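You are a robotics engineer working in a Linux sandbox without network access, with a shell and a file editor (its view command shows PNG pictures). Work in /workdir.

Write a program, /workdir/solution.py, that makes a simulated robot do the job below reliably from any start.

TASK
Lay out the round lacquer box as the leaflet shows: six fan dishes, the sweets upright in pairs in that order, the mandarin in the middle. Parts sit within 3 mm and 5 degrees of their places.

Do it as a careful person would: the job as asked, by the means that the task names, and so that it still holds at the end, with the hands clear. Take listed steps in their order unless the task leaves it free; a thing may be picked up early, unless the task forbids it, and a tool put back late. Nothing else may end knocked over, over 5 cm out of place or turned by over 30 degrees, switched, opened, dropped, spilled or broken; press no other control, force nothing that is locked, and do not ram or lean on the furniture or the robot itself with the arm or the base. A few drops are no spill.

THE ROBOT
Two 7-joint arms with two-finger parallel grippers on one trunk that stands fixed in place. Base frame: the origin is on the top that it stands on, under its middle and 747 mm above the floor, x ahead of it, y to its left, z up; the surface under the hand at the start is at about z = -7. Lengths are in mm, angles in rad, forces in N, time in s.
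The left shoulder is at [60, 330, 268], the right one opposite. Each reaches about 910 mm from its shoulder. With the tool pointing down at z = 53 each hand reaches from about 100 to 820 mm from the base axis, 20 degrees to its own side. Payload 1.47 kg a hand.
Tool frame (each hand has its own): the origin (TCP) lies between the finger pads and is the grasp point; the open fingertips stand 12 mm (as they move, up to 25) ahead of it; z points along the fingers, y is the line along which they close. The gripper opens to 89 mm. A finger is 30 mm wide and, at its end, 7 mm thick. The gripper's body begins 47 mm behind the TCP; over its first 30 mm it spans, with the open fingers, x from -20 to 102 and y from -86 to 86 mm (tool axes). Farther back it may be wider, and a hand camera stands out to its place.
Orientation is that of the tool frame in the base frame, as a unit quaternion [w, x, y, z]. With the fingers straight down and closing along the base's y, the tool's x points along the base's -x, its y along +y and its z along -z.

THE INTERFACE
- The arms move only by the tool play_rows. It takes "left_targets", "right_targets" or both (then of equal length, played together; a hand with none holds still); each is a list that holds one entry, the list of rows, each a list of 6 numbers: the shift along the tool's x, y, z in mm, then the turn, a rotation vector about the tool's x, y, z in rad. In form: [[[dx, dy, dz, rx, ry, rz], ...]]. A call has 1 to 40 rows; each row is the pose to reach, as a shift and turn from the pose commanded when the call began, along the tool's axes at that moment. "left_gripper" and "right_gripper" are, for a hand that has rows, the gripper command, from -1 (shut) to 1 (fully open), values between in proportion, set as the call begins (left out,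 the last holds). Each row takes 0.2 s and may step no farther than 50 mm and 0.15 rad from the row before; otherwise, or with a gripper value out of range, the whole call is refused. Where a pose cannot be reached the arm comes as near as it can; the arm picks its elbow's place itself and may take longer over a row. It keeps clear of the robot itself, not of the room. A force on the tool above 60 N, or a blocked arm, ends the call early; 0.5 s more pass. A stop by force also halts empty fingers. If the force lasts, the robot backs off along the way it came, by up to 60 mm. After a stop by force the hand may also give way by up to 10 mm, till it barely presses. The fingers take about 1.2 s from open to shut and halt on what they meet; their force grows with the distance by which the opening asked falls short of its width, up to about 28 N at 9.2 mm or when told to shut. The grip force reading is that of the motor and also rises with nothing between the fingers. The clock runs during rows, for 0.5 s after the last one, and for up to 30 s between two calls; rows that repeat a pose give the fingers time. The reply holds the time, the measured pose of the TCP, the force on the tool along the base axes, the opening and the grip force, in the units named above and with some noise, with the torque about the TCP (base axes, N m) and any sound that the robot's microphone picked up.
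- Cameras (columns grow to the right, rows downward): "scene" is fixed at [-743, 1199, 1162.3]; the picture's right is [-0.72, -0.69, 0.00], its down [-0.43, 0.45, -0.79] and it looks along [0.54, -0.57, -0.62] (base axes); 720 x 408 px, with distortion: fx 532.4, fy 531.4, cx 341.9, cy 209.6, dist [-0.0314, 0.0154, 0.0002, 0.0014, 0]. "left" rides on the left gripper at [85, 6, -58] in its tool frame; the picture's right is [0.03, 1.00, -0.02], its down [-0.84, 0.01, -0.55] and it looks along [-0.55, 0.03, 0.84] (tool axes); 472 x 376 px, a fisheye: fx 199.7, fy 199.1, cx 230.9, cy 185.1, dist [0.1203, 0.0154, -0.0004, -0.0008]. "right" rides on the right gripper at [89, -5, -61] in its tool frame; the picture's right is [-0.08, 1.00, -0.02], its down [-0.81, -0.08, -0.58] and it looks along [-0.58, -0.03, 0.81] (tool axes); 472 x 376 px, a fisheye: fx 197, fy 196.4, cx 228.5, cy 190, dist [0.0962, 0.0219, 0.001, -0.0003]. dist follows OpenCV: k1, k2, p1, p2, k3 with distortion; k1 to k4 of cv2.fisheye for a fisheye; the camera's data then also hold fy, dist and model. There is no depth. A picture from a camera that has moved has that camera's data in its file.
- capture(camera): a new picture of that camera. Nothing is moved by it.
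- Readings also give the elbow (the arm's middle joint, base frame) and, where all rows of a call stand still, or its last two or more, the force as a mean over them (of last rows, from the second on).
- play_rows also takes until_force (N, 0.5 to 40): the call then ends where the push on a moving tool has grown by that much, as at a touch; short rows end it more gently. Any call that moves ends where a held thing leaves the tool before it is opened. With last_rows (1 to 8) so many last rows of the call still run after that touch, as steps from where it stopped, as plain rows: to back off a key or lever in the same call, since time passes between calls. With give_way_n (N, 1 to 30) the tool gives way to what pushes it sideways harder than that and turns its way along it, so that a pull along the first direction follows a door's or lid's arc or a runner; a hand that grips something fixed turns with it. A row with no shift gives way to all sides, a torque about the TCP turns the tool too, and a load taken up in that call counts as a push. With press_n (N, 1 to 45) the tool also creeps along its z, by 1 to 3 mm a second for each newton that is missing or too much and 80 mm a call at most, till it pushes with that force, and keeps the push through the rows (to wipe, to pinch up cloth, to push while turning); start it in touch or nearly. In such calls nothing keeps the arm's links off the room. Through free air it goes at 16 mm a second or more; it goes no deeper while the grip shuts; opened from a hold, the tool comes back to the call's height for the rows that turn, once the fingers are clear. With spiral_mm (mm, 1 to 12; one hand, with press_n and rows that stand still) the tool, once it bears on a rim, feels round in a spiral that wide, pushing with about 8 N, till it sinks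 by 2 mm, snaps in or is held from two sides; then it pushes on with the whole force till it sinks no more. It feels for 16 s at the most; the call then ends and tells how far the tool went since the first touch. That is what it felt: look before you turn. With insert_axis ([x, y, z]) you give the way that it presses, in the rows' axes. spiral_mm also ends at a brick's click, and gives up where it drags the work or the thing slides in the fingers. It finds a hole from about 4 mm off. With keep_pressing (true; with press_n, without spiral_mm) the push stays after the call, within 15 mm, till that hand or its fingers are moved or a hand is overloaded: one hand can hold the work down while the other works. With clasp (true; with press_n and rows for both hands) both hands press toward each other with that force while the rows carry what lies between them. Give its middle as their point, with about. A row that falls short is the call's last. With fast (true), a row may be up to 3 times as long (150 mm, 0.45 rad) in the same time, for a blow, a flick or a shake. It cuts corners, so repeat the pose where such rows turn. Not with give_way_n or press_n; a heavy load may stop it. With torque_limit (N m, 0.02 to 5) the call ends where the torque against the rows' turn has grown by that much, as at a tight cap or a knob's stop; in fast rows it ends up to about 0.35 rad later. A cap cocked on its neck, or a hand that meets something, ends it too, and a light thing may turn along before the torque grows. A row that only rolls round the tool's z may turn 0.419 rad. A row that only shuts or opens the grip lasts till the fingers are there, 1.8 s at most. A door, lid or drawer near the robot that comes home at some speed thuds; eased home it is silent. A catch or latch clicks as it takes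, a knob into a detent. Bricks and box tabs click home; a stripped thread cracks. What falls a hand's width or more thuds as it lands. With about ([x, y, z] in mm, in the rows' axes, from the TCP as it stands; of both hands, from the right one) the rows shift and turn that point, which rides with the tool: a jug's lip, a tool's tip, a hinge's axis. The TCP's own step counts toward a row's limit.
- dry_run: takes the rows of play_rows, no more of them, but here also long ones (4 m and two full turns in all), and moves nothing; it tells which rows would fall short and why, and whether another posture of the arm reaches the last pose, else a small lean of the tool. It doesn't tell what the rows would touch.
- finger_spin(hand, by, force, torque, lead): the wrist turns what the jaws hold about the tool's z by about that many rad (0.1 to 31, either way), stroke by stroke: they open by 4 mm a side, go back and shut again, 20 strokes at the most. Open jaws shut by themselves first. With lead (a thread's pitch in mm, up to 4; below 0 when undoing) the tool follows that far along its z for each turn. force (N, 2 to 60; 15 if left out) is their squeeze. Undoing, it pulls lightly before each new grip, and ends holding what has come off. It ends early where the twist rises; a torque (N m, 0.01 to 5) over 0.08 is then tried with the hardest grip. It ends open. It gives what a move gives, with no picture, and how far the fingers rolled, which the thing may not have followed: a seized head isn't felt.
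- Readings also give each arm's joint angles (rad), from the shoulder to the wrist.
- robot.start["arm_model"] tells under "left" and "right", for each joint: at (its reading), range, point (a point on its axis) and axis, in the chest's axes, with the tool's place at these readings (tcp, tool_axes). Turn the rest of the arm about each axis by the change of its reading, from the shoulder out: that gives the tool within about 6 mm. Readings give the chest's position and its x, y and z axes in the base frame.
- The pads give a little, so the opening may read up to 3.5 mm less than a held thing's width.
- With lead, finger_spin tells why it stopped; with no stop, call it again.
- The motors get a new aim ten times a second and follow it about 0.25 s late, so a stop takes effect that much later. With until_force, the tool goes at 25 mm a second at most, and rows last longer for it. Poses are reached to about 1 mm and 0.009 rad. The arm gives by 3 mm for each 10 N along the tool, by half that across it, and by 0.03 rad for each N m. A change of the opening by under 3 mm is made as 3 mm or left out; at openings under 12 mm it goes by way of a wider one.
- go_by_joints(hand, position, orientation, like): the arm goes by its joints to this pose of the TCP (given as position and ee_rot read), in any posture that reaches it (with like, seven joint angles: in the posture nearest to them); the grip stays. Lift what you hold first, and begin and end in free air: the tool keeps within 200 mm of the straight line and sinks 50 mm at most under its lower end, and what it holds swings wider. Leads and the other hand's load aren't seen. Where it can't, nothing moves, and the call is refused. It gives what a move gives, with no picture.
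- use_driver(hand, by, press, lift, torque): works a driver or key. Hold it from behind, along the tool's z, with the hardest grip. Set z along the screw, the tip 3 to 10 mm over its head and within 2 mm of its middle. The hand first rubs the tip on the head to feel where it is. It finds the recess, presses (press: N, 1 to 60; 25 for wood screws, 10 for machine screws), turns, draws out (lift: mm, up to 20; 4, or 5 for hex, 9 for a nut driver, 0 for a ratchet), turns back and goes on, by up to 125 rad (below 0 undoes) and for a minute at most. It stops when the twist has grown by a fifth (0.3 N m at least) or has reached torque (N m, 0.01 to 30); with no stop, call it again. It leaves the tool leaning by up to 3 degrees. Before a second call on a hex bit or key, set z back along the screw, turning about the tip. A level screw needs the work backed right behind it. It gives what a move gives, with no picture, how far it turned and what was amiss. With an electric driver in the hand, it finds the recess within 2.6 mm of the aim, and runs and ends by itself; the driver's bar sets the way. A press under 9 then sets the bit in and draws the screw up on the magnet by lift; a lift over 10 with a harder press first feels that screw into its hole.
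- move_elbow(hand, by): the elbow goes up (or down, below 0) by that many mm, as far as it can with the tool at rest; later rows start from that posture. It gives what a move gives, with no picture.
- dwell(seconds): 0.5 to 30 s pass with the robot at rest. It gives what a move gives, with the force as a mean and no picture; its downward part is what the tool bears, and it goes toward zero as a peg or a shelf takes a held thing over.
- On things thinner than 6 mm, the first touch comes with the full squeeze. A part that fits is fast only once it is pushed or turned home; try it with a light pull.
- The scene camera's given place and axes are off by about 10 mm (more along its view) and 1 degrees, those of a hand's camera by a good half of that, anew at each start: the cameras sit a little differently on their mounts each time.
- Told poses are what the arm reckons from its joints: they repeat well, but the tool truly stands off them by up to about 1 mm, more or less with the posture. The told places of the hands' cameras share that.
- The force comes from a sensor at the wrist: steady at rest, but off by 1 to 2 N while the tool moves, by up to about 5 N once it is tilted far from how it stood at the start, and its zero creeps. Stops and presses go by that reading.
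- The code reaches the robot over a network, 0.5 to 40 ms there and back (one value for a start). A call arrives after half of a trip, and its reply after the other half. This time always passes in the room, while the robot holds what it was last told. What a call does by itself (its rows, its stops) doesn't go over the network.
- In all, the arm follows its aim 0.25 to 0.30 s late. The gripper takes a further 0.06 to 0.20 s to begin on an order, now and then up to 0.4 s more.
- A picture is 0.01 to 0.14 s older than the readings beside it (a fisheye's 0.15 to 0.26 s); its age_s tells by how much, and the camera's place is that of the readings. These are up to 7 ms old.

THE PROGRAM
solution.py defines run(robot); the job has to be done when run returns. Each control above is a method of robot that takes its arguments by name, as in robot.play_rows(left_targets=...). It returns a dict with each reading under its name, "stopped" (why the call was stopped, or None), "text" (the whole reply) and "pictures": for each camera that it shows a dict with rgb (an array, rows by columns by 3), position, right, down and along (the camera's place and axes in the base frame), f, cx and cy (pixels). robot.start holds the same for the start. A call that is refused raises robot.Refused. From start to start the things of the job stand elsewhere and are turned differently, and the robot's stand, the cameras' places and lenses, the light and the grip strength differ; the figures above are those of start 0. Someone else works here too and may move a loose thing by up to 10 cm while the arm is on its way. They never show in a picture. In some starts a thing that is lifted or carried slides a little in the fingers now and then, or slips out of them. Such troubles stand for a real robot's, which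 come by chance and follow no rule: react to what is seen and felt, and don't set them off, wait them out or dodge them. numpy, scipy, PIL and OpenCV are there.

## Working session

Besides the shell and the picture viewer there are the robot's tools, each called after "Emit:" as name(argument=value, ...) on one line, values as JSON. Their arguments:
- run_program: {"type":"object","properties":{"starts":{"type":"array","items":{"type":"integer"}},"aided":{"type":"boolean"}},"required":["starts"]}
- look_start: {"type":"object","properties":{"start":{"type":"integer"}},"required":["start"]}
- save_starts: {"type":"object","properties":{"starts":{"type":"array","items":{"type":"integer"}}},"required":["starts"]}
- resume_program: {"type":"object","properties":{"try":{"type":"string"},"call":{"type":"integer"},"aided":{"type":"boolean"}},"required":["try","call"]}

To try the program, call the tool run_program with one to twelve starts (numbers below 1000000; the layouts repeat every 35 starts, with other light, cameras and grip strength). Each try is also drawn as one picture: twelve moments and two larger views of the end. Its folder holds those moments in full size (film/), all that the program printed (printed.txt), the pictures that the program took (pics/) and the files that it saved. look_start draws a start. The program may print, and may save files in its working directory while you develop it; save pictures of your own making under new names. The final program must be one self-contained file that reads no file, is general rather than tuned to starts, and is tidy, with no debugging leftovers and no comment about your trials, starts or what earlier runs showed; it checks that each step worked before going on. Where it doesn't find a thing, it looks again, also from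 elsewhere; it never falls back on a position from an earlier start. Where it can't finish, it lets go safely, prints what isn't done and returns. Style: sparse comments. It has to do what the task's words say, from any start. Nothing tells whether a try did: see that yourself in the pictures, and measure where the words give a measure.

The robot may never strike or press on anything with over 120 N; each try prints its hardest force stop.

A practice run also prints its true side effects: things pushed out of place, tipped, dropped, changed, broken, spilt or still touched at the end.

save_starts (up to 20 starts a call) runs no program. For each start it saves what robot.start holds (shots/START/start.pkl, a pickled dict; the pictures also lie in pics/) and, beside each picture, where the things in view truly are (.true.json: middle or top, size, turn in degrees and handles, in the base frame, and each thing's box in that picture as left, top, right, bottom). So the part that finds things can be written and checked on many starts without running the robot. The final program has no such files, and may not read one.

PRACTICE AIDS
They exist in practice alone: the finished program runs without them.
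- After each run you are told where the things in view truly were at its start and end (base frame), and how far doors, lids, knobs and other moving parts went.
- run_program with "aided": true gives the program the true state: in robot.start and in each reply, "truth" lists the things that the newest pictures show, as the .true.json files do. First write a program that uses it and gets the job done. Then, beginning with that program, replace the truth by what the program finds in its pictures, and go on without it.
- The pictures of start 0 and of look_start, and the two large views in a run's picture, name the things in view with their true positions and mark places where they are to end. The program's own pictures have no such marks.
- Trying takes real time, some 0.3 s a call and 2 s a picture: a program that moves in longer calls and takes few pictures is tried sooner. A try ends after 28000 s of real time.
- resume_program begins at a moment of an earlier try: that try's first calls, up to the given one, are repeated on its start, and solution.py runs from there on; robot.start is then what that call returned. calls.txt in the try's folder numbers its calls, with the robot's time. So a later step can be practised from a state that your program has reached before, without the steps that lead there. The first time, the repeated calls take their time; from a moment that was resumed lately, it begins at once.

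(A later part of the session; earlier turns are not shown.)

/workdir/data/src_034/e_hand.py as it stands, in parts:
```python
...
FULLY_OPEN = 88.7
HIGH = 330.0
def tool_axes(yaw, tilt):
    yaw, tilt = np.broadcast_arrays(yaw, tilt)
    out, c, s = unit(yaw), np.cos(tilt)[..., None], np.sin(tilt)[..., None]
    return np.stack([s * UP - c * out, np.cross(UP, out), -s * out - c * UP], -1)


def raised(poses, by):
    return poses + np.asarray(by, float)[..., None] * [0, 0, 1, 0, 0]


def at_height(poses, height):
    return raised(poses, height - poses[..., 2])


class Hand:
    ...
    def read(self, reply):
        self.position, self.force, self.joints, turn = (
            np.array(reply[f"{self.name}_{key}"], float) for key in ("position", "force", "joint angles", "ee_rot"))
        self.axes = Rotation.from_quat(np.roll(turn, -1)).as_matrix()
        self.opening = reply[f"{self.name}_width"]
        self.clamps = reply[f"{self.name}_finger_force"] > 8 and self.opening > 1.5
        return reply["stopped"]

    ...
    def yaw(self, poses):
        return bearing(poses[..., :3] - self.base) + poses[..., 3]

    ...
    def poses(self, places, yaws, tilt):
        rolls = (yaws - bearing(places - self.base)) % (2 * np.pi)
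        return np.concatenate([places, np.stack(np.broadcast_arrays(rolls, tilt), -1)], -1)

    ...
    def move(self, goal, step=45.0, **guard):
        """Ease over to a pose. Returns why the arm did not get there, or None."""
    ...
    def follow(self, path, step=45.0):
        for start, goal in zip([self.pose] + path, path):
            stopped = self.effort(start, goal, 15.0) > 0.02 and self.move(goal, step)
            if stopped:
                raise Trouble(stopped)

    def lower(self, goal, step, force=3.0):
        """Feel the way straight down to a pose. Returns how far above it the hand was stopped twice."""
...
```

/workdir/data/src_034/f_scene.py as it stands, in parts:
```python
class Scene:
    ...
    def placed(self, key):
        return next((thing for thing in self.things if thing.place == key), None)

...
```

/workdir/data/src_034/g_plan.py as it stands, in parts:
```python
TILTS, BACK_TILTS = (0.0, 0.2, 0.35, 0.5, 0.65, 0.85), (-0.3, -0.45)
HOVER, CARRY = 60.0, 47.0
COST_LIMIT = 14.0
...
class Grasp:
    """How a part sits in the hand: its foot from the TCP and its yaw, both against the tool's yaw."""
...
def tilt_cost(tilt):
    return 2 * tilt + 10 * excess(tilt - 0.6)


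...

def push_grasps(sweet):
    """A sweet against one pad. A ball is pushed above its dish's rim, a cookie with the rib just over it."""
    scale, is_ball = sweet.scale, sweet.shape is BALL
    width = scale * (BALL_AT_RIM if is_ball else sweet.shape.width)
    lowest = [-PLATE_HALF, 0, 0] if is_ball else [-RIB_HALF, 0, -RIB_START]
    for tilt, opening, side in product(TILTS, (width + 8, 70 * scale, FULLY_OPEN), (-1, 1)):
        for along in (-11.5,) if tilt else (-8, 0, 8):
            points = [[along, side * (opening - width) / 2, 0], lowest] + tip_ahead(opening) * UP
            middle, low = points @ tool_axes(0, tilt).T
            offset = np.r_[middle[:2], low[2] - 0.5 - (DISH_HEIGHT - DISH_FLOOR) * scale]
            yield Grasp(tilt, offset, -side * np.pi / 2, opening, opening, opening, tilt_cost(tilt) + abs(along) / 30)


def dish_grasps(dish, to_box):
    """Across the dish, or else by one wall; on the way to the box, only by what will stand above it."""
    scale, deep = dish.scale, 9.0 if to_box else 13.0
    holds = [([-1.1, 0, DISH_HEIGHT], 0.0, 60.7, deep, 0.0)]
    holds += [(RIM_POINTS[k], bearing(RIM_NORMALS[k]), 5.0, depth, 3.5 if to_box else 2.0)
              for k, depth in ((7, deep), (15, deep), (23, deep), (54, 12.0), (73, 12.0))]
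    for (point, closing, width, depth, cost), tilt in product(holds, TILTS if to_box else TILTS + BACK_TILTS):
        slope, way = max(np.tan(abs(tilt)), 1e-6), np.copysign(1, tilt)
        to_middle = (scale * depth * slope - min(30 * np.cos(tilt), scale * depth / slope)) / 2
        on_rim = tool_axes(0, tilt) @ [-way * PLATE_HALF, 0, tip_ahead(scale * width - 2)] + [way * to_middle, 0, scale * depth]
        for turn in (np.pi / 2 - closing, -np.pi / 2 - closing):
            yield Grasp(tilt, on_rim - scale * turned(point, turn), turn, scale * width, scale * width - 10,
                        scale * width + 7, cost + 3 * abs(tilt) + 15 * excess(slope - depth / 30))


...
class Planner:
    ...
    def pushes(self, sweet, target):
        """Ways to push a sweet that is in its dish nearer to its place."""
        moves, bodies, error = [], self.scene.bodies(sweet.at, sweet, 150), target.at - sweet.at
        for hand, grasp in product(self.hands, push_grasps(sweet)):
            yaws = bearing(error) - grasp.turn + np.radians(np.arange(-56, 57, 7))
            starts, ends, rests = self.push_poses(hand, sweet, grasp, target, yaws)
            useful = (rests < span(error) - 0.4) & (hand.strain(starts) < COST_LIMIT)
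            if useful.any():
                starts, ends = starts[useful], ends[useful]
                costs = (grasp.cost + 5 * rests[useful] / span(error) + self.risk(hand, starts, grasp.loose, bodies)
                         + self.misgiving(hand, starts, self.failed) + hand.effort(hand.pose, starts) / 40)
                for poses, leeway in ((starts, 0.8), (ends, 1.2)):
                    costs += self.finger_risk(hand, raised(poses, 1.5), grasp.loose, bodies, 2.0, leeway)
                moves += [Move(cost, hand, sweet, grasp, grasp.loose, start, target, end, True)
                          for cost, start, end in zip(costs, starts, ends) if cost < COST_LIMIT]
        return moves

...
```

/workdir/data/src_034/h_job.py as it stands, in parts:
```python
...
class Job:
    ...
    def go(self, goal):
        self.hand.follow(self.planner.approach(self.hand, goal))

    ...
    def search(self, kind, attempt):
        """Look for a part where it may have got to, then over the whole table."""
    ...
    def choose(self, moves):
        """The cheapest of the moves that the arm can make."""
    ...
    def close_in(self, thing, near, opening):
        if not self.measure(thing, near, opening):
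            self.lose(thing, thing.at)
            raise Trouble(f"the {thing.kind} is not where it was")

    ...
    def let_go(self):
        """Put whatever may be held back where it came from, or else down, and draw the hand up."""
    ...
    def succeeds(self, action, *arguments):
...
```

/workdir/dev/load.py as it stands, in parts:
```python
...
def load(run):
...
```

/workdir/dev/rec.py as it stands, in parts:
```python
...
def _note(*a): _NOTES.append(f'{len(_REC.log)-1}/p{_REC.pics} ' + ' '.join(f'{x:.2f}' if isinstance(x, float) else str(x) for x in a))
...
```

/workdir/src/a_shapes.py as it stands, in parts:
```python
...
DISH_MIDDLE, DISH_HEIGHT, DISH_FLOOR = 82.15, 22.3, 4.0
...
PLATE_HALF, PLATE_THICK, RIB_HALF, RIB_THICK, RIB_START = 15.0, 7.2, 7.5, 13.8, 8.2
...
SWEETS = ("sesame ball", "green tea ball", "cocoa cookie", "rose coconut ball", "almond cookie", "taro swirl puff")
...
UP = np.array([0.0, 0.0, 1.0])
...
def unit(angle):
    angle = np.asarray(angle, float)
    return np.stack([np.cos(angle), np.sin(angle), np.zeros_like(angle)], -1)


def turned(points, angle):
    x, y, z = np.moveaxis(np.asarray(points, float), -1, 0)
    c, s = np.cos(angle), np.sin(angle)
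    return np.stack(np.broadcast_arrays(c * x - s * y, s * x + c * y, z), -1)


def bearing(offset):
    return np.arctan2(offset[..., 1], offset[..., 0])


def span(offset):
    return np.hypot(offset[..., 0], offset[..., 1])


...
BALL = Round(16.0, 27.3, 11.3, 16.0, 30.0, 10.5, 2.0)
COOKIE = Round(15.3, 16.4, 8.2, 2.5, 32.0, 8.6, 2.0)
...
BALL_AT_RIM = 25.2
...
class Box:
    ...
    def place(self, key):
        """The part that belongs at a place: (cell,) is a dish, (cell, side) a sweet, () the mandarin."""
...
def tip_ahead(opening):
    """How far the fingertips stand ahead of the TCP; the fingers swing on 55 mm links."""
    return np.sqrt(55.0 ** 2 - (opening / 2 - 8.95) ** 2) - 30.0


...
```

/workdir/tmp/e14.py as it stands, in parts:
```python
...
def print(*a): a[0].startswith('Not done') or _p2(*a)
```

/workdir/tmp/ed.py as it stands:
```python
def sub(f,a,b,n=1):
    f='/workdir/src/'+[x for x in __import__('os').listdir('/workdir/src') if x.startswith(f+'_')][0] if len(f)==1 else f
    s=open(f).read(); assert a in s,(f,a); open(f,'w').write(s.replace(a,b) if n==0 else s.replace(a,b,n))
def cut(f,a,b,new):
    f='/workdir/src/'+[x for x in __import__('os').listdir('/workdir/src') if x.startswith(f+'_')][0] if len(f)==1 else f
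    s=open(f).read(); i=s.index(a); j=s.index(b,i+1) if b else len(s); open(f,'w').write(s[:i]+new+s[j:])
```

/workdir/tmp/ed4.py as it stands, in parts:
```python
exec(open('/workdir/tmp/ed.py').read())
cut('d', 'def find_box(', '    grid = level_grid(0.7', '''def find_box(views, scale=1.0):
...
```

```bash
cd /workdir && cat tmp/b1.py; cat > tmp/s1.py <<'E'
import sys,pickle,re,numpy as np,glob,os
for run in sys.argv[1:]:
    run='runs/'+run
    L=pickle.load(open(f'{run}/log.pkl','rb')); N=open(f'{run}/notes.txt').read().splitlines()
    P=[(int(re.match(r'\d+',l)[0]),l.split()[2],l.split()[3]) for l in N if re.search(' PLAN ',l)]+[(len(L),'','')]
    print(run)
    for (a,kind,h),(b,_,_) in zip(P,P[1:]):
        if kind=='dish': continue
        G=[int(re.match(r'\d+',l)[0]) for l in N if ' grip ' in l]; G=[g for g in G if a<g<b]
        if len(G)<2: continue
        print(' ',kind,' '.join(f"{L[i][2][h+'_width']:.1f}/{L[i][2][h+'_finger_force']:.1f}"+('!' if 'left the tool' in (L[i][2].get('stopped') or '') else '')+('S' if 'sound' in L[i][2]['text'] else '') for i in range(G[0],min(G[1],G[0]+9)) if L[i][0]=='play_rows'))
E
python tmp/s1.py 032_start11 032_start15 034_start20 034_start31
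```

```text
import sys,pickle,re,numpy as np
run,kind=sys.argv[1:3]
L=pickle.load(open(f'runs/{run}/log.pkl','rb')); N=open(f'runs/{run}/notes.txt').read().splitlines()
P=[(int(l.split('/')[0]),l) for l in N if re.search(' (PLAN|PUSH|TURN) ',l)]+[(len(L),'')]
for (a,l),(b,_) in zip(P,P[1:]):
    if kind in l:
        h='left' if 'left' in l else 'right'; print(re.sub(' +',' ',l)[:130]); o=[]
        for i in range(a,b):
            n,k,r=L[i]
            if n=='play_rows':
                g=k.get(h+'_gripper'); o.append((f'<{i}:{(g+1)/2*88.7:.1f}>' if g is not None else '')+f"{r[h+'_width']}/{r[h+'_finger_force']}"+(f"F{np.round(r[h+'_force'][2],1)}" if 'until_force' in k else '')+('!' if r['stopped'] else '')+(' SOUND' if 'heard' in r['text'] or 'sound' in r['text'] else ''))
        print('   ',' '.join(o))
runs/032_start11
  sesam 29.6/0.1 30.0/0.8 29.6/0.7 30.0/0.7 30.0/1.1 29.6/0.8 29.6/0.4 29.6/0.8
  sesam 29.2/0.3 29.2/0.3 29.2/0.0 29.2/0.3 29.2/0.6 29.2/0.4 29.2/0.3 29.2/0.6
  green 29.6/0.2 29.6/0.3 29.6/0.5 29.6/0.7 29.6/0.3 29.6/0.8! 29.6/0.8 29.6/0.5
  green 29.6/0.6 29.6/0.4 29.6/0.1 29.6/0.9 29.6/0.1 29.6/0.3 29.6/0.7 30.0/0.1
  cocoa 32.0/0.7 32.0/0.1 32.0/0.3 32.0/1.0 32.0/0.1 32.0/0.5 32.0/0.3 32.0/0.3
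  cocoa 31.2/0.2 31.2/0.3 31.2/0.4 31.2/0.5 31.2/0.1 31.6/0.4 31.2/0.7 31.2/0.5
  rose 28.0/0.4 28.0/0.5 28.0/0.6 28.0/0.8 28.0/0.8 28.0/0.3 28.0/1.2 28.0/0.9
  rose 30.0/0.8 30.0/0.8 30.4/0.7 30.4/0.6 30.4/1.2 28.8/0.2 29.2/0.5 29.2/1.1
  almon 31.6/0.7 31.6/0.2 31.6/0.2 31.6/0.3 31.6/0.5 31.6/0.6 31.6/1.0 32.0/1.2
  almon 32.0/0.7 32.0/0.4 32.0/0.4 32.0/0.9 32.0/0.8 32.0/0.8 32.0/0.6 32.0/0.9
  taro 29.6/0.6 29.6/0.3 29.6/0.3 29.6/0.2 29.6/0.2 29.6/0.4 29.6/0.6 29.6/0.7
  taro 29.6/0.0 29.6/0.3 29.6/0.2 29.6/0.1 29.6/0.2 29.6/1.1! 29.6/0.1 29.6/0.1
  manda 54.4/5.7 54.4/5.8 54.4/5.6 54.4/5.3 54.4/5.3 54.4/5.1 54.4/5.5 64.8/0.2
  manda 54.0/4.3 54.0/4.3 54.0/4.5 54.0/4.0 54.0/4.0 54.0/3.9 54.0/4.6 64.8/0.1
runs/032_start15
  sesam 26.5/0.9 26.5/0.5 26.5/0.2 26.5/0.9 26.5/0.4 26.5/1.0 26.5/0.3 26.5/0.4
  sesam 26.5/2.1 26.5/1.5 26.5/1.4 26.5/1.3 26.5/1.2 26.5/1.1 26.5/1.7 26.5/1.5
  green 25.2/2.7 25.2/1.8 25.2/2.1 25.2/2.4 25.2/2.2 25.2/3.1 25.2/2.3 25.2/1.8
  green 26.5/0.9 26.5/1.0 26.5/0.6 26.5/1.1 26.5/0.6 26.5/0.8 26.5/0.7 26.5/1.1
  cocoa 27.2/2.0 27.2/2.4 27.2/2.0 27.2/2.3 27.2/2.3 27.2/2.3 27.2/1.7 27.2/2.9
  cocoa 28.4/1.1 28.4/0.8 28.4/1.2 28.4/0.6 28.4/0.9 28.4/1.3 28.4/1.1 28.4/1.6
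  rose 26.5/1.9 26.5/1.6 26.5/2.3 26.5/1.4 26.5/1.8 26.5/1.3 26.5/1.6 26.5/1.9
  rose 26.5/0.9 26.5/0.8 25.9/0.1 25.9/0.1 25.9/0.1 25.9/0.1 25.9/0.0 25.9/0.0
  rose 26.8/1.5 26.8/1.4 26.8/1.1 26.8/0.7 26.8/1.3 26.8/1.3 23.6/17.5 26.8/1.9!
  almon 28.1/1.0 28.1/1.1 28.1/0.5 28.1/1.3 28.1/1.1 28.1/0.6 28.1/1.0 28.1/1.3
  almon 28.4/1.3 28.4/0.4 28.4/1.1 28.4/0.5 28.4/0.8 28.4/0.9 28.4/0.3 28.4/0.4
  taro 26.8/0.3 26.8/0.4 26.8/0.1 26.8/0.7 26.8/0.8 26.8/0.8 26.8/0.3 26.8/0.4
  taro 26.5/1.2 26.5/1.3 26.5/1.6 26.5/1.8 26.5/1.3 26.5/1.3 26.5/1.5 26.5/1.0
  manda 48.1/4.3 48.1/5.3 48.1/4.6 48.1/4.8 48.1/4.8 48.1/4.6 48.1/4.5 58.9/0.1
  manda 48.4/5.5 48.4/5.4 48.4/5.5 48.4/5.5 48.4/5.5 48.4/5.4 48.4/5.5 58.9/0.0
runs/034_start20
  sesam 26.4/0.9 26.4/0.8 26.4/1.3 26.4/1.1 26.4/1.1 26.4/0.9 26.4/1.3 26.4/1.2
  sesam 26.4/1.3 26.4/1.2 26.4/1.0 26.4/0.8 26.4/0.8 26.4/1.3 26.4/1.1 26.4/1.1
  green 26.4/0.8 26.4/1.4 26.4/0.9 26.4/0.9 26.4/1.1 26.4/0.9 26.4/1.1 31.2/0.0
  green 26.4/1.0 26.4/0.3 26.4/1.0! 26.4/0.5 26.4/1.2 26.4/0.9 26.4/0.7 26.4/1.8 31.2/0.0
  green 26.0/1.7 26.0/0.8 26.0/1.2 26.0/1.2 26.0/1.1 26.0/1.2 26.0/1.1 26.0/1.1
  cocoa 27.9/1.2 27.9/0.8 27.6/0.0! 27.6/0.0 27.6/0.0 27.6/0.1 33.5/0.1
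  cocoa 27.9/0.5 27.9/0.6 27.9/0.3 27.9/1.1 27.9/1.2 27.9/1.8! 28.3/1.9 27.9/1.1
  cocoa 29.2/3.6 27.6/0.0 27.6/0.1 27.6/0.1 27.6/0.2 27.6/0.1 27.6/0.1 27.6/0.1
  rose 26.4/0.8 26.4/0.4 26.4/1.0 26.4/0.8 26.4/0.5 26.4/0.3 26.4/1.0 26.4/0.6
  rose 26.4/1.2 26.4/0.9 26.4/0.2 26.4/0.7 26.4/1.1 26.4/0.9 26.4/0.8 26.4/1.3
  almon 28.3/0.9 28.3/1.1 28.3/1.0 28.3/0.5 28.3/0.9 28.3/1.1 28.3/1.0 28.3/1.3
  almon 28.3/1.4 28.3/0.9 28.3/0.9 28.3/0.7 28.3/1.0 28.3/0.8 28.3/0.9 28.3/1.4
  taro 26.4/1.1 26.4/0.5 26.4/1.3 26.4/1.2 26.4/0.8 26.8/1.7 26.8/2.3 26.4/0.8
  taro 26.4/0.9 26.4/0.5 26.4/1.1 26.4/1.0 26.4/1.3 26.4/0.9 26.4/0.5 26.4/1.3
  manda 51.2/4.5 51.2/4.4 50.8/3.5 50.8/3.2 50.8/3.3 50.8/3.5 50.8/3.4 62.0/0.1
runs/034_start31
  sesam 26.4/0.1 26.4/0.8 26.4/0.6 26.4/0.7 26.4/0.1 26.7/0.8! 26.7/1.0 26.4/0.1
  sesam 26.7/0.4 26.7/0.2 26.7/0.1 26.7/0.2 26.7/1.0 26.7/1.6! 26.7/0.7 26.7/0.6
  green 26.4/0.2 26.4/0.6 26.4/1.0 26.4/0.1 26.4/0.2 26.7/0.5! 26.7/0.6 26.4/0.4
  green 26.4/0.8 26.4/0.5 26.4/0.3 26.4/1.0 26.4/0.2 26.4/0.3 26.7/0.3 26.4/0.7
  cocoa 28.8/0.3 28.8/0.5 28.8/1.2 28.8/0.7 28.8/0.4 28.8/1.1 28.8/1.1 28.8/0.6
  cocoa 29.1/1.4 29.1/1.2 29.1/1.1 28.8/0.1! 28.8/0.1 28.8/0.2 28.8/0.0 33.6/0.1
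  cocoa 28.8/0.5 28.5/0.7 28.8/0.6 28.8/0.3 28.8/0.1 28.8/0.3 28.8/0.7 28.8/0.3
  rose 26.4/0.1 26.4/0.4 26.4/0.2 26.4/0.4 26.4/0.6 26.4/0.9 26.4/0.3 26.4/0.3
```

```bash
cd /workdir && for r in runs/035*; do grep DRAG $r/notes.txt | sed 's/  */ /g' | tr '|' '\n' | grep -E ' (co|al) ' | tr '\n' '|' | cut -c1-700; echo; done; for r in 6 17 18; do W=170 ./nt 034_start$r | grep -E '(PLAN|PUSH|MISS) +(cocoa|almon)' | sed 's/  */ /g' | cut -c1-150 | head -24; echo; done
```

```text
330/p54 DRAG co t0.0 F1.0 z-0.1 f0.0,0.0 d2.0->[-0. 0.2] | co t0.0 F1.0 z-0.1 f0.1,-0.1 d4.0->[ 0.4 -0.3] | co t0.3 F1.0 z-0.6 f0.5,0.3 d2.0->[1.9 0.7] | co t0.2 F1.5 z-0.1 f0.2,-0.1 d4.0->[ 0.2 -0.1] | co t0.2 F1.5 z-0.3 f0.0,0.2 d2.0->[ 0.2 -0.3] | co t0.2 F1.5 z-0.0 f0.0,-0.1 d4.0->[1.3 0.4] | al t0.0 F2.0 z-0.7 f0.4,0.3 d2.0->[0. 0.4] | al t0.0 F2.0 z-0.1 f0.3,0.1 d4.0->[-0.2 -0.3] | al t0.3 F2.0 z-0.3 f0.2,0.2 d2.0->[ 0.8 -0.2] | al t0.0 F2.5 z-1.1 f0.9,0.3 d4.0->[ 0.9 -1.1] | al t0.0 F2.5 z-0.9 f0.7,0.8 d2.0->[ 2.1 -1.4] | al t0.3 F2.5 z-0.5 f0.6,0.2 d4.0->[1.7 0.7] |

336/p54 DRAG co t0.0 F1.0 z-0.4 f0.5,0.3 d2.0->[-0.1 0. ] | co t0.0 F1.0 z-0.4 f0.4,0.2 d4.0->[ 0.2 -0.1] | co t0.3 F1.0 z-0.4 f0.4,0.1 d2.0->[0.3 0. ] | co t0.0 F1.5 z-0.3 f-0.3,-0.2 d4.0->[ 0.7 -0. ] | co t0.0 F1.5 z-0.3 f0.4,0.2 d2.0->[ 1.3 -0. ] | co t0.3 F1.5 z-0.5 f0.5,0.4 d4.0->[1.6 0.1] | al t0.0 F2.0 z-0.7 f1.0,0.6 d2.0->[ 1.1 -0. ] | al t0.0 F2.0 z-0.5 f1.2,0.7 d4.0->[2.3 0.1] | al t0.3 F2.0 z-0.3 f0.0,0.1 d2.0->[ 0.7 -0. ] | al t0.0 F2.5 z-0.1 f0.2,-0.1 d4.0->[0.2 0.6] | al t0.0 F2.5 z-0.1 f-0.2,-0.1 d2.0->[-0.2 0.1] | al t0.3 F2.5 z-0.5 f0.4,0.3 d4.0->[1.4 0.3] |

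337/p54 DRAG co t0.0 F1.0 z0.1 f0.0,0.2 d2.0->[ 0.3 -0. ] | co t0.0 F1.0 z-0.2 f0.0,0.1 d4.0->[0.1 0.3] | co t0.3 F1.0 z-0.2 f0.1,0.0 d2.0->[0.7 0.5] | co t0.0 F1.5 z-0.0 f0.5,0.2 d4.0->[0.1 0. ] | co t0.0 F1.5 z-0.4 f-0.2,-0.3 d2.0->[ 0.2 -0.1] | co t0.3 F1.5 z-0.1 f0.7,0.4 d4.0->[1.3 0.1] | al t0.7 F2.0 z-0.3 f0.6,0.5 d2.0->[ 0.9 -0.2] | al t0.8 F2.0 z-0.7 f0.2,-0.1 d4.0->[1.4 0.2] | al t0.7 F2.0 z-0.4 f0.1,0.4 d2.0->[ 0.3 -0. ] | al t0.0 F2.5 z-0.8 f-0.1,0.8 d4.0->[ 2.3 -1. ] | al t0.0 F2.5 z-0.5 f-0.3,0.2 d2.0->[-0.3 -0.3] | al t0.3 F2.5 z-0.1 f0.1,-0.1 d4.0->[ 1. -0.1] |

330/p54 DRAG co t0.0 F1.0 z0.3 f0.3,0.2 d2.0->[ 0.8 -0.1] | co t0.0 F1.0 z0.5 f-0.1,-0.2 d4.0->[ 0.2 -0.3] | co t0.3 F1.0 z0.2 f0.6,0.0 d2.0->[1. 0.] | co t0.0 F1.5 z0.1 f0.6,-0.3 d4.0->[ 0.7 -0.8] | co t0.0 F1.5 z-0.1 f0.5,0.7 d2.0->[ 1.1 -1.1] | co t0.3 F1.5 z0.2 f0.5,1.3 d4.0->[1.1 0.3] | al t0.0 F2.0 z-0.0 f1.9,0.4 d2.0->[ 1.3 -0.7] | al t0.0 F2.0 z0.2 f0.3,0.2 d4.0->[ 1.1 -0.2] | al t0.3 F2.0 z0.2 f0.4,0.2 d2.0->[ 0.3 -0. ] | al t0.0 F2.5 z-0.1 f-0.1,0.0 d4.0->[1.1 0.3] | al t0.0 F2.5 z-0.2 f0.8,0.9 d2.0->[ 1.3 -1.1] | al t0.3 F2.5 z0.2 f0.1,0.3 d4.0->[1.1 0. ] |

443/p66 PLAN cocoa right 1.65 [356. -330.7 36.9 1.3 0.] (2, -1) [374. -6.8 46.7 1.3 0.] [-8. 0. -32.9] 44.00
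469/p69 MISS cocoa (2, -1) True [-2.2 -2.] E[0.1 0. 1.2]
470/p69 PUSH cocoa right 4.33 [392.8 -2.3 41.7 1.2 0.] (2, -1) [395.8 -1.2 41.7 1.2 0.] [-8. 17.8 -29.] 65.62
474/p70 MISS cocoa (2, -1) True [-2.2 -2.2] E[0.3 0. 1.3]
482/p71 MISS cocoa (2, -1) True [-0.4 -2.2] E[-0.4 -0.3 1.5]
485/p72 MISS cocoa (2, -1) True [-0.3 -2.2] E[-0.1 -0.6 1.2]
488/p73 MISS cocoa (2, -1) True [-0.4 -2.1] E[-0.1 -0.6 1.1]
489/p73 PLAN cocoa right 2.04 [425.4 -332.8 36.8 3.1 0.] (2, 1) [365.4 7.2 46.3 1.4 0.] [8. 0. -32.9] 44.00
515/p76 MISS cocoa (2, 1) True [-2.1 -1.7] E[-0. 0.3 1.1]
516/p76 PUSH cocoa right 2.52 [359.3 31.2 43.8 2.2 0.7] (2, 1) [359.6 34.9 43.8 2.2 0.7] [-2.7 17.8 -31.2] 65.62
520/p77 MISS cocoa (2, 1) True [-2.1 -1.7] E[0.1 0.3 1.1]
528/p78 MISS cocoa (2, 1) True [-0.6 -0.5] E[0.8 0.2 1.3]
608/p88 PLAN almon right 1.88 [310.1 -306.8 36.8 5.1 0.] (4, -1) [242.3 0. 45.6 3.1 0.] [-8. 0. -32.9] 44.00
630/p91 MISS almon (4, -1) True [-3.5 -0.3] 
631/p91 PUSH almon right 4.21 [235.4 22.1 41.3 2.3 0.] (4, -1) [234.6 25.7 41.3 2.3 0.] [-8. 17.8 -29.] 65.62
635/p92 MISS almon (4, -1) True [-3.6 0.2] 
643/p93 MISS almon (4, -1) True [-1.6 -1.6] 
644/p93 PUSH almon right 4.10 [228.8 14.9 41.1 2.8 0.] (4, -1) [227. 16.6 41.1 2.8 0.] [-8. 17.8 -29.] 65.62
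647/p94 MISS almon (4, -1) True [-1.6 -1.8] 
655/p95 MISS almon (4, -1) True [-0.5 -1.9] 
658/p96 MISS almon (4, -1) True [-0.5 -1.7] 
661/p96 PLAN almon left 2.70 [245.6 -319.3 36.9 2.7 0.] (4, 1) [234.7 -14.8 46.1 2.3 0.] [-8. 0. -32.9] 44.00
686/p99 MISS almon (4, 1) True [-3.2 -0.4] E[0.6 -1.8 -0.6]
689/p100 MISS almon (4, -1) True [-0.5 -1.9] 

422/p65 PLAN cocoa right 1.34 [395.7 -505.1 37.4 5.1 0.] (2, -1) [390.1 -181.9 45.4 4.5 0.] [8. 0. -33.3] 45.61
445/p68 MISS cocoa (2, -1) True [-2.7 -1.5] E[0.7 -0.7 -0.5]
448/p68 PUSH cocoa right 3.21 [409.6 -182. 40.3 4.4 0.] (2, -1) [413.3 -181.6 40.3 4.4 0.] [8. -18.8 -29.] 69.15
452/p69 MISS cocoa (2, -1) True [-2.5 -1.5] E[0.7 -0.2 -0.6]
460/p70 MISS cocoa (2, -1) True [-0.4 -1.3] E[-0. 0. -0.5]
461/p70 PLAN cocoa right 2.21 [187.2 -467.9 38.7 0.8 0.2] (2, 1) [383.5 -158.7 47.1 1.5 0.2] [3.9 0. -34.6] 45.61
486/p73 MISS cocoa (2, 1) True [-2.8 -0.6] E[-0.5 -0.1 -0.6]
489/p73 PUSH cocoa right 2.71 [409.6 -149.6 33.7 1.6 0.] (2, 1) [413. -147.9 33.7 1.6 0.] [8. 28.5 -22.5] 88.70
493/p74 MISS cocoa (2, 1) True [-2.8 -0.6] E[-0.5 -0.1 -0.4]
501/p75 MISS cocoa (2, 1) True [-0.9 -0.8] E[0.4 -0.4 -0.5]
574/p85 PLAN almon right 1.32 [346.7 -450.5 37.4 4.8 0.] (4, 1) [245.7 -148. 46. 3.3 0.] [8. 0. -33.3] 45.61
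597/p88 MISS almon (4, 1) True [-4.2 0.8] 
598/p88 PUSH almon right 4.47 [222.5 -152.8 40.2 4.1 0.] (4, 1) [219.2 -153.6 40.2 4.1 0.] [8. 18.8 -29.] 69.15
602/p89 MISS almon (4, 1) True [-4.3 0.9] 
610/p90 MISS almon (4, 1) True [-1.9 2.7] 
611/p90 PUSH almon right 4.66 [226.8 -140.6 40.3 3.4 0.] (4, 1) [224.3 -139.2 40.3 3.3 0.] [8. 18.8 -29.] 69.15
614/p91 MISS almon (4, 1) True [-1.9 2.9] 
623/p92 MISS almon (4, 1) True [-0.7 3.5] 
636/p92 PLAN almon right 2.73 [234.5 -418. 38.7 6. 0.5] (4, -1) [268.6 -125.9 47.4 6. 0.5] [-4. 0. -34.6] 45.61
661/p95 MISS almon (4, -1) True [-3.1 0.8] E[0. -0.3 -0.1]
664/p95 PUSH almon right 3.15 [258.9 -111. 42.7 5.5 0.3] (4, -1) [258.6 -106.9 42.7 5.5 0.3] [4.4 -18.8 -31.] 69.15
668/p96 MISS almon (4, -1) True [-2.9 0.6] E[-0. 0.3 -0.6]
676/p97 MISS almon (4, -1) True [-1.5 0.1] E[-0.5 -0.3 -0.5]
826/p121 MISS cocoa (2, -1) True [-0.5 -1.] E[0.3 -0.6 -0.3]

462/p66 PLAN cocoa right 1.81 [370.4 -230.5 36.9 1.8 0.] (2, -1) [278.8 52.2 44.8 1.4 0.] [-8. 0. -32.9] 44.03
485/p69 MISS cocoa (2, -1) True [-2.6 -0.8] E[0.2 -0.1 0.1]
486/p69 PUSH cocoa right 4.01 [300.7 72.5 32.8 1.3 0.] (2, -1) [303.3 75.1 32.8 1.3 0.] [-8. 29.3 -21.6] 88.70
490/p70 MISS cocoa (2, -1) True [-2.5 -0.8] E[0.5 0. 0.2]
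498/p71 MISS cocoa (2, -1) True [-0.6 -0.9] E[-0.3 0.2 0.2]
499/p71 PLAN cocoa right 1.92 [435.3 -294.5 36.9 3.6 0.] (2, 1) [264.6 63.7 45.1 1.5 0.] [8. 0. -32.9] 44.03
522/p74 MISS cocoa (2, 1) True [-3.3 -0.] E[-0.6 -0.9 -0.2]
523/p74 PUSH cocoa right 6.34 [254.4 83.6 42.1 2.2 0.5] (2, 1) [253.6 87.2 42.1 2.2 0.5] [0.7 17.8 -31.2] 65.69
527/p75 MISS cocoa (2, 1) True [-3.1 -0.1] E[-0.8 -0.7 0.2]
535/p76 MISS cocoa (2, 1) True [-1.6 1.] E[0.1 0.2 0.3]
536/p76 PUSH cocoa right 3.52 [277. 90.9 32.9 1.6 0.] (2, 1) [278.2 93.3 32.9 1.6 0.] [8. 29.3 -21.6] 88.70
540/p77 MISS cocoa (2, 1) True [-1.6 1.1] E[-0.4 0.2 0.1]
548/p78 MISS cocoa (2, 1) True [-1. 1.2] E[0.1 -0.2 0.1]
627/p88 PLAN almon right 2.00 [301.4 -312.1 36.9 4.5 0.] (4, 1) [151.1 -4.8 44.7 3.4 0.] [8. 0. -32.9] 44.03
650/p91 MISS almon (4, 1) True [-1.9 1.] 
651/p91 PUSH almon right 4.80 [131.7 -15.2 41. 3.9 0.2] (4, 1) [129.6 -16.4 41. 3.9 0.2] [7.4 17.8 -30.3] 65.69
655/p92 MISS almon (4, 1) True [-1.8 0.9] 
663/p93 MISS almon (4, 1) True [0.1 1.5] 
664/p93 PLAN almon right 1.94 [360.5 -323.6 36.9 5.7 0.] (4, -1) [152.7 13.9 44.5 3.2 0.] [-8. 0. -32.9] 44.03
687/p96 MISS almon (4, -1) True [-2.4 2.3] E[-0.6 -0.8 -0.6]
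688/p96 PUSH almon right 2.57 [134.1 41.3 35.2 5.5 0.5] (4, -1) [131.7 44.8 35.2 5.5 0.5] [4.3 -29.3 -24.7] 88.70
692/p97 MISS almon (4, -1) True [-2.5 2.2] E[-0.5 -0.9 -0.2]
703/p97 PUSH almon right 3.56 [147.8 36.2 42.1 5.4 0.7] (4, -1) [145.8 40. 42.1 5.4 0.7] [-2.7 -17.8 -31.2] 65.69
708/p98 MISS almon (4, -1) True [-2.3 2.8] E[-0.3 -0.7 0.]
```

```bash
cd /workdir && cat > tmp/ed6.py <<'E'
exec(open('/workdir/tmp/ed.py').read())
cut('g','def push_grasps(sweet):','def dish_grasps(','''def push_grasps(ball):
    """A ball against one pad, which stays above the rim of the dish."""
    width = BALL_AT_RIM * ball.scale
    for tilt, opening, side in product(TILTS, (width + 8, 70 * ball.scale, FULLY_OPEN), (-1, 1)):
        for along in (-11.5,) if tilt else (-8, 0, 8):
            points = [[along, side * (opening - width) / 2, 0], [-PLATE_HALF, 0, 0]] + tip_ahead(opening) * UP
            middle, low = points @ tool_axes(0, tilt).T
            offset = np.r_[middle[:2], low[2] - 0.5 - (DISH_HEIGHT - DISH_FLOOR) * ball.scale]
            yield Grasp(tilt, offset, -side * np.pi / 2, opening, opening, opening, tilt_cost(tilt) + abs(along) / 30)


def drag_grasps(cookie, opening=13.0):
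    """A cookie under the fingertips, which press on it lightly."""
    for tilt, turn in product(TILTS, np.radians(np.arange(0, 360, 30))):
        touch = tool_axes(0, tilt) @ [2 - PLATE_HALF if tilt else 0, 0, tip_ahead(opening)]
        yield Grasp(tilt, touch - (COOKIE.height * cookie.scale - DRAG_DEPTH) * UP, turn, opening, opening, opening, tilt_cost(tilt))


''')
sub('g','for hand, grasp in product(self.hands, push_grasps(sweet)):','for hand, grasp in product(self.hands, push_grasps(sweet) if sweet.shape is BALL else drag_grasps(sweet)):')
sub('g','HOVER, CARRY = 60.0, 47.0','HOVER, CARRY, DRAG_DEPTH = 60.0, 47.0, 2.0')
E
python tmp/ed6.py
cat > tmp/e15.py <<'E'
def _lay(self):
    global DRAG_DEPTH, TILTS
    S, P = self.scene, self.planner; T0 = TILTS
    for hand in self.hands: hand.follow([at_height(hand.pose, HIGH), hand.rest])
    any(self.succeeds(self.prepare, a) for a in range(3)); rng = np.random.default_rng(int(S.box.at[0] * 10))
    for cell in (2, 4):
        kind = SWEETS[cell]
        for k, key in (('dish', (cell,)), (kind, (cell, 1))):
            for a in range(4):
                if not S.placed(key): self.succeeds(self.step, k, [key], a)
        t = S.placed((cell, 1))
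        for j in range(12):
            DRAG_DEPTH = (1.5, 2.5, 3.5)[j % 3]
            goal = S.box.place((cell, 1)); goal.at += -1.0 * unit(goal.yaw) - 3 * unit(goal.yaw + np.pi / 2)
            way = unit(bearing(goal.at - t.at) + rng.uniform(-.7, .7)); d = rng.choice([2.0, 4.0]); goal = replace(t, at=t.at + d * way)
            try:
                M = P.pushes(t, goal); want = (0, 0.35, 0, 0.65)[j // 3]
                m = self.choose([replace(m, cost=m.cost + 20 * abs(m.pick[4] - want) + rng.uniform(0, .5)) for m in M if span(m.put - m.pick) > d + 0.99]); h = m.hand
                self.close_in(t, m.pick, m.opening); was = t.at; dish = S.placed((cell,)); dw = dish.at
                a = m.grasp.poses(h, t.at, h.yaw(m.pick)); b = m.grasp.poses(h, t.at + d * way, h.yaw(m.pick))
                self.go(raised(a, 35)); f0 = h.force[2]; z = h.lower(a, 2.0); f1 = h.force[2] - f0; p0 = h.position
                st = h.move(b, 1.2); f2 = h.force[2] - f0; p1 = h.position
                h.move(raised(b, 12), 4.0); h.follow([raised(b, HOVER)]); t.at = goal.at; self.close_in(t, m.pick, m.opening)
                R = lambda v: turned(v, -bearing(way))[:2]
                _note('DRAG', kind[:2], f'D{DRAG_DEPTH} t{m.pick[4]:.2f} turn{np.degrees(m.grasp.turn):.0f} z{z:.1f} f{f1:.1f},{f2:.1f} d{d} hand{R(p1 - p0)} got{R(t.at - was)} dish{R(dish.at - dw)} way{np.degrees(bearing(way)):.0f}', bool(st))
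            except self.troubles as e:
                _note('FAIL', str(e)); self.let_go()
                if t not in S.things: break
Job.lay_out = _lay
def _score(): return ''
_p2 = print
def print(*a): a[0].startswith('Not done') or _p2(*a)
E
./mk tmp/e15.py
```

```text
1980 solution.py
```

Emit:
run_program(starts=[6,17,18,11], aided=true)

```text
start 6: the program ran to its end; ended at 820 s after 532 calls; force stops 0; side effects: none; picture: runs/036_start6/film.png
truly, at the start (base frame, mm): round lacquer box middle [308.0, -42.0, 6.0], turned -87.0 degrees; fan dish middle [136.0, 105.0, 7.0], turned 104.0 degrees; fan dish middle [232.0, 269.0, 7.0], turned 46.0 degrees; fan dish middle [286.0, 162.0, 7.0], turned -22.0 degrees; fan dish middle [370.0, 315.0, 7.0], turned -84.0 degrees; fan dish middle [424.0, 170.0, 7.0], turned 172.0 degrees; fan dish middle [593.0, 309.0, 7.0], turned 134.0 degrees; sesame ball middle [293.0, -355.0, 13.0], turned -130.0 degrees; sesame ball middle [254.0, -367.0, 13.0], turned -161.0 degrees; green tea ball middle [221.0, -240.0, 13.0], turned -95.0 degrees; green tea ball middle [352.0, -278.0, 13.0], turned -148.0 degrees; cocoa cookie middle [354.0, -339.0, 8.0], turned -25.0 degrees; cocoa cookie middle [417.0, -333.0, 8.0], turned 20.0 degrees; rose coconut ball middle [416.0, -253.0, 13.0], turned -81.0 degrees; rose coconut ball middle [297.0, -231.0, 13.0], turned -154.0 degrees; almond cookie middle [245.0, -327.0, 8.0], turned -118.0 degrees
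truly, at the end (base frame, mm): round lacquer box middle [308.0, -42.0, 6.0], turned -87.0 degrees; fan dish middle [242.0, -8.0, 15.0], turned 62.0 degrees; fan dish middle [232.0, 269.0, 7.0], turned 46.0 degrees; fan dish middle [371.0, -1.0, 15.0], turned -57.0 degrees; fan dish middle [370.0, 315.0, 7.0], turned -84.0 degrees; fan dish middle [424.0, 170.0, 7.0], turned 172.0 degrees; fan dish middle [593.0, 309.0, 7.0], turned 134.0 degrees; sesame ball middle [293.0, -355.0, 13.0], turned -130.0 degrees; sesame ball middle [254.0, -367.0, 13.0], turned -161.0 degrees; green tea ball middle [221.0, -240.0, 13.0], turned -95.0 degrees; green tea ball middle [352.0, -278.0, 13.0], turned -148.0 degrees; cocoa cookie middle [400.0, -295.0, 8.0], turned -25.0 degrees; cocoa cookie middle [362.0, 14.0, 16.0], turned 87.0 degrees; rose coconut ball middle [416.0, -253.0, 13.0], turned -81.0 degrees; rose coconut ball middle [297.0, -231.0, 13.0], turned -154.0 degrees; almond cookie middle [245.0, -327.0, 8.0], turned -118.0 degrees
the cocoa cookie has not arrived

calls 533 pics 88 real 598 s, robot 560 s

start 17: the program ran to its end; ended at 781 s after 511 calls; force stops 0; side effects: none; picture: runs/036_start17/film.png
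truly, at the start (base frame, mm): round lacquer box middle [310.0, -195.0, 9.0], turned -163.0 degrees; fan dish middle [480.0, 56.0, 11.0], turned -107.0 degrees; fan dish middle [122.0, 183.0, 11.0], turned 99.0 degrees; fan dish middle [308.0, 15.0, 11.0], turned -125.0 degrees; fan dish middle [274.0, 190.0, 11.0], turned -60.0 degrees; fan dish middle [104.0, -82.0, 11.0], turned 105.0 degrees; fan dish middle [602.0, 140.0, 11.0], turned 65.0 degrees; sesame ball middle [332.0, -549.0, 17.0], turned 25.0 degrees; sesame ball middle [283.0, -410.0, 17.0], turned 121.0 degrees; green tea ball middle [396.0, -411.0, 17.0], turned -52.0 degrees; green tea ball middle [407.0, -466.0, 17.0], turned -41.0 degrees; cocoa cookie middle [394.0, -513.0, 12.0], turned -99.0 degrees; cocoa cookie middle [191.0, -468.0, 12.0], turned 142.0 degrees; rose coconut ball middle [218.0, -508.0, 17.0], turned 163.0 degrees; rose coconut ball middle [348.0, -411.0, 17.0], turned 88.0 degrees; almond cookie middle [232.0, -415.0, 12.0], turned 140.0 degrees
truly, at the end (base frame, mm): round lacquer box middle [310.0, -195.0, 9.0], turned -163.0 degrees; fan dish middle [480.0, 56.0, 11.0], turned -107.0 degrees; fan dish middle [122.0, 183.0, 11.0], turned 99.0 degrees; fan dish middle [308.0, 15.0, 11.0], turned -125.0 degrees; fan dish middle [386.0, -173.0, 19.0], turned -73.0 degrees; fan dish middle [254.0, -141.0, 19.0], turned 46.0 degrees; fan dish middle [602.0, 140.0, 11.0], turned 65.0 degrees; sesame ball middle [332.0, -549.0, 17.0], turned 25.0 degrees; sesame ball middle [283.0, -410.0, 17.0], turned 121.0 degrees; green tea ball middle [396.0, -411.0, 17.0], turned -52.0 degrees; green tea ball middle [407.0, -466.0, 17.0], turned -41.0 degrees; cocoa cookie middle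 [386.0, -158.0, 20.0], turned -49.0 degrees; cocoa cookie middle [191.0, -468.0, 12.0], turned 142.0 degrees; rose coconut ball middle [218.0, -508.0, 17.0], turned 163.0 degrees; rose coconut ball middle [348.0, -411.0, 17.0], turned 88.0 degrees; almond cookie middle [232.0, -415.0, 12.0], turned 140.0 degrees

calls 512 pics 82 real 546 s, robot 514 s

start 18: the program ran to its end; ended at 757 s after 446 calls; force stops 0; side effects: none; picture: runs/036_start18/film.png
truly, at the start (base frame, mm): round lacquer box middle [231.0, -6.0, 5.0], turned -7.0 degrees; fan dish middle [142.0, 218.0, 6.0], turned 172.0 degrees; fan dish middle [244.0, 421.0, 6.0], turned 75.0 degrees; fan dish middle [375.0, 210.0, 6.0], turned -95.0 degrees; fan dish middle [389.0, 334.0, 6.0], turned 164.0 degrees; fan dish middle [453.0, 257.0, 6.0], turned -105.0 degrees; fan dish middle [527.0, 374.0, 6.0], turned 1.0 degrees; sesame ball middle [403.0, -164.0, 12.0], turned 96.0 degrees; sesame ball middle [308.0, -254.0, 12.0], turned 145.0 degrees; green tea ball middle [217.0, -268.0, 12.0], turned 85.0 degrees; green tea ball middle [227.0, -194.0, 12.0], turned -70.0 degrees; cocoa cookie middle [428.0, -299.0, 8.0], turned 102.0 degrees; cocoa cookie middle [375.0, -238.0, 8.0], turned 17.0 degrees; rose coconut ball middle [341.0, -210.0, 12.0], turned 43.0 degrees; rose coconut ball middle [284.0, -195.0, 12.0], turned 148.0 degrees; almond cookie middle [354.0, -320.0, 8.0], turned -60.0 degrees
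truly, at the end (base frame, mm): round lacquer box middle [231.0, -6.0, 5.0], turned -7.0 degrees; fan dish middle [142.0, 218.0, 6.0], turned 172.0 degrees; fan dish middle [245.0, 424.0, 6.0], turned 79.0 degrees; fan dish middle [276.0, 53.0, 14.0], turned -37.0 degrees; fan dish middle [156.0, 3.0, 14.0], turned 82.0 degrees; fan dish middle [453.0, 257.0, 6.0], turned -105.0 degrees; fan dish middle [527.0, 374.0, 6.0], turned 1.0 degrees; sesame ball middle [403.0, -164.0, 12.0], turned 96.0 degrees; cocoa cookie middle [266.0, 64.0, 15.0], turned -25.0 degrees; almond cookie middle [152.0, -14.0, 15.0], turned 95.0 degrees; taro swirl puff middle [232.0, -346.0, 12.0], turned -22.0 degrees; guide bush middle [250.0, 636.0, 6.0], turned -91.0 degrees; guide bush middle [281.0, 617.0, 6.0], turned -113.0 degrees; plunger cap middle [310.0, 635.0, 5.0], turned 89.0 degrees; plunger cap middle [320.0, 585.0, 5.0], turned 101.0 degrees; thrust pad middle [265.0, 554.0, 4.0], turned -66.0 degrees
the dish has slipped out
the dish does not go into its place
Traceback (most recent call last):
  File "solution.py", line 1936, in run
    try: _run(rec)
         ~~~~^^^^^
  File "solution.py", line 1830, in run
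    job.lay_out()
    ~~~~~~~~~~~^^
  File "solution.py", line 1967, in _lay
    self.close_in(t, m.pick, m.opening); was = t.at; dish = S.placed((cell,)); dw = dish.at
                                                                                    ^^^^^^^
AttributeError: 'NoneType' object has no attribute 'at'


calls 447 pics 78 real 537 s, robot 499 s

start 11: the program ran to its end; ended at 822 s after 532 calls; force stops 0; side effects: none; picture: runs/036_start11/film.png
truly, at the start (base frame, mm): round lacquer box middle [296.0, -356.0, 1.0], turned -99.0 degrees; fan dish middle [210.0, -89.0, 3.0], turned -19.0 degrees; fan dish middle [88.0, 100.0, 3.0], turned 178.0 degrees; fan dish middle [330.0, -157.0, 3.0], turned -104.0 degrees; fan dish middle [334.0, -3.0, 3.0], turned -94.0 degrees; fan dish middle [422.0, -140.0, 3.0], turned -108.0 degrees; fan dish middle [468.0, -26.0, 3.0], turned -86.0 degrees; sesame ball middle [327.0, -568.0, 9.0], turned -163.0 degrees; sesame ball middle [387.0, -570.0, 9.0], turned 127.0 degrees; green tea ball middle [192.0, -615.0, 9.0], turned 90.0 degrees; green tea ball middle [394.0, -621.0, 9.0], turned 97.0 degrees; cocoa cookie middle [309.0, -678.0, 4.0], turned -108.0 degrees; cocoa cookie middle [368.0, -682.0, 4.0], turned -167.0 degrees; rose coconut ball middle [231.0, -547.0, 9.0], turned 18.0 degrees; rose coconut ball middle [240.0, -612.0, 9.0], turned 113.0 degrees; almond cookie middle [329.0, -620.0, 4.0], turned -51.0 degrees
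truly, at the end (base frame, mm): round lacquer box middle [296.0, -356.0, 1.0], turned -99.0 degrees; fan dish middle [373.0, -327.0, 11.0], turned -69.0 degrees; fan dish middle [231.0, -304.0, 11.0], turned 51.0 degrees; fan dish middle [330.0, -157.0, 3.0], turned -104.0 degrees; fan dish middle [334.0, -3.0, 3.0], turned -94.0 degrees; fan dish middle [422.0, -140.0, 3.0], turned -108.0 degrees; fan dish middle [468.0, -26.0, 3.0], turned -86.0 degrees; sesame ball middle [327.0, -568.0, 9.0], turned -163.0 degrees; sesame ball middle [387.0, -570.0, 9.0], turned 127.0 degrees; green tea ball middle [192.0, -615.0, 9.0], turned 90.0 degrees; green tea ball middle [394.0, -621.0, 9.0], turned 97.0 degrees; cocoa cookie middle [372.0, -311.0, 12.0], turned -178.0 degrees; cocoa cookie middle [368.0, -682.0, 4.0], turned -167.0 degrees; rose coconut ball middle [231.0, -547.0, 9.0], turned 18.0 degrees; rose coconut ball middle [240.0, -612.0, 9.0], turned 113.0 degrees; almond cookie middle [329.0, -620.0, 4.0], turned -51.0 degrees

calls 533 pics 82 real 571 s, robot 535 s
```

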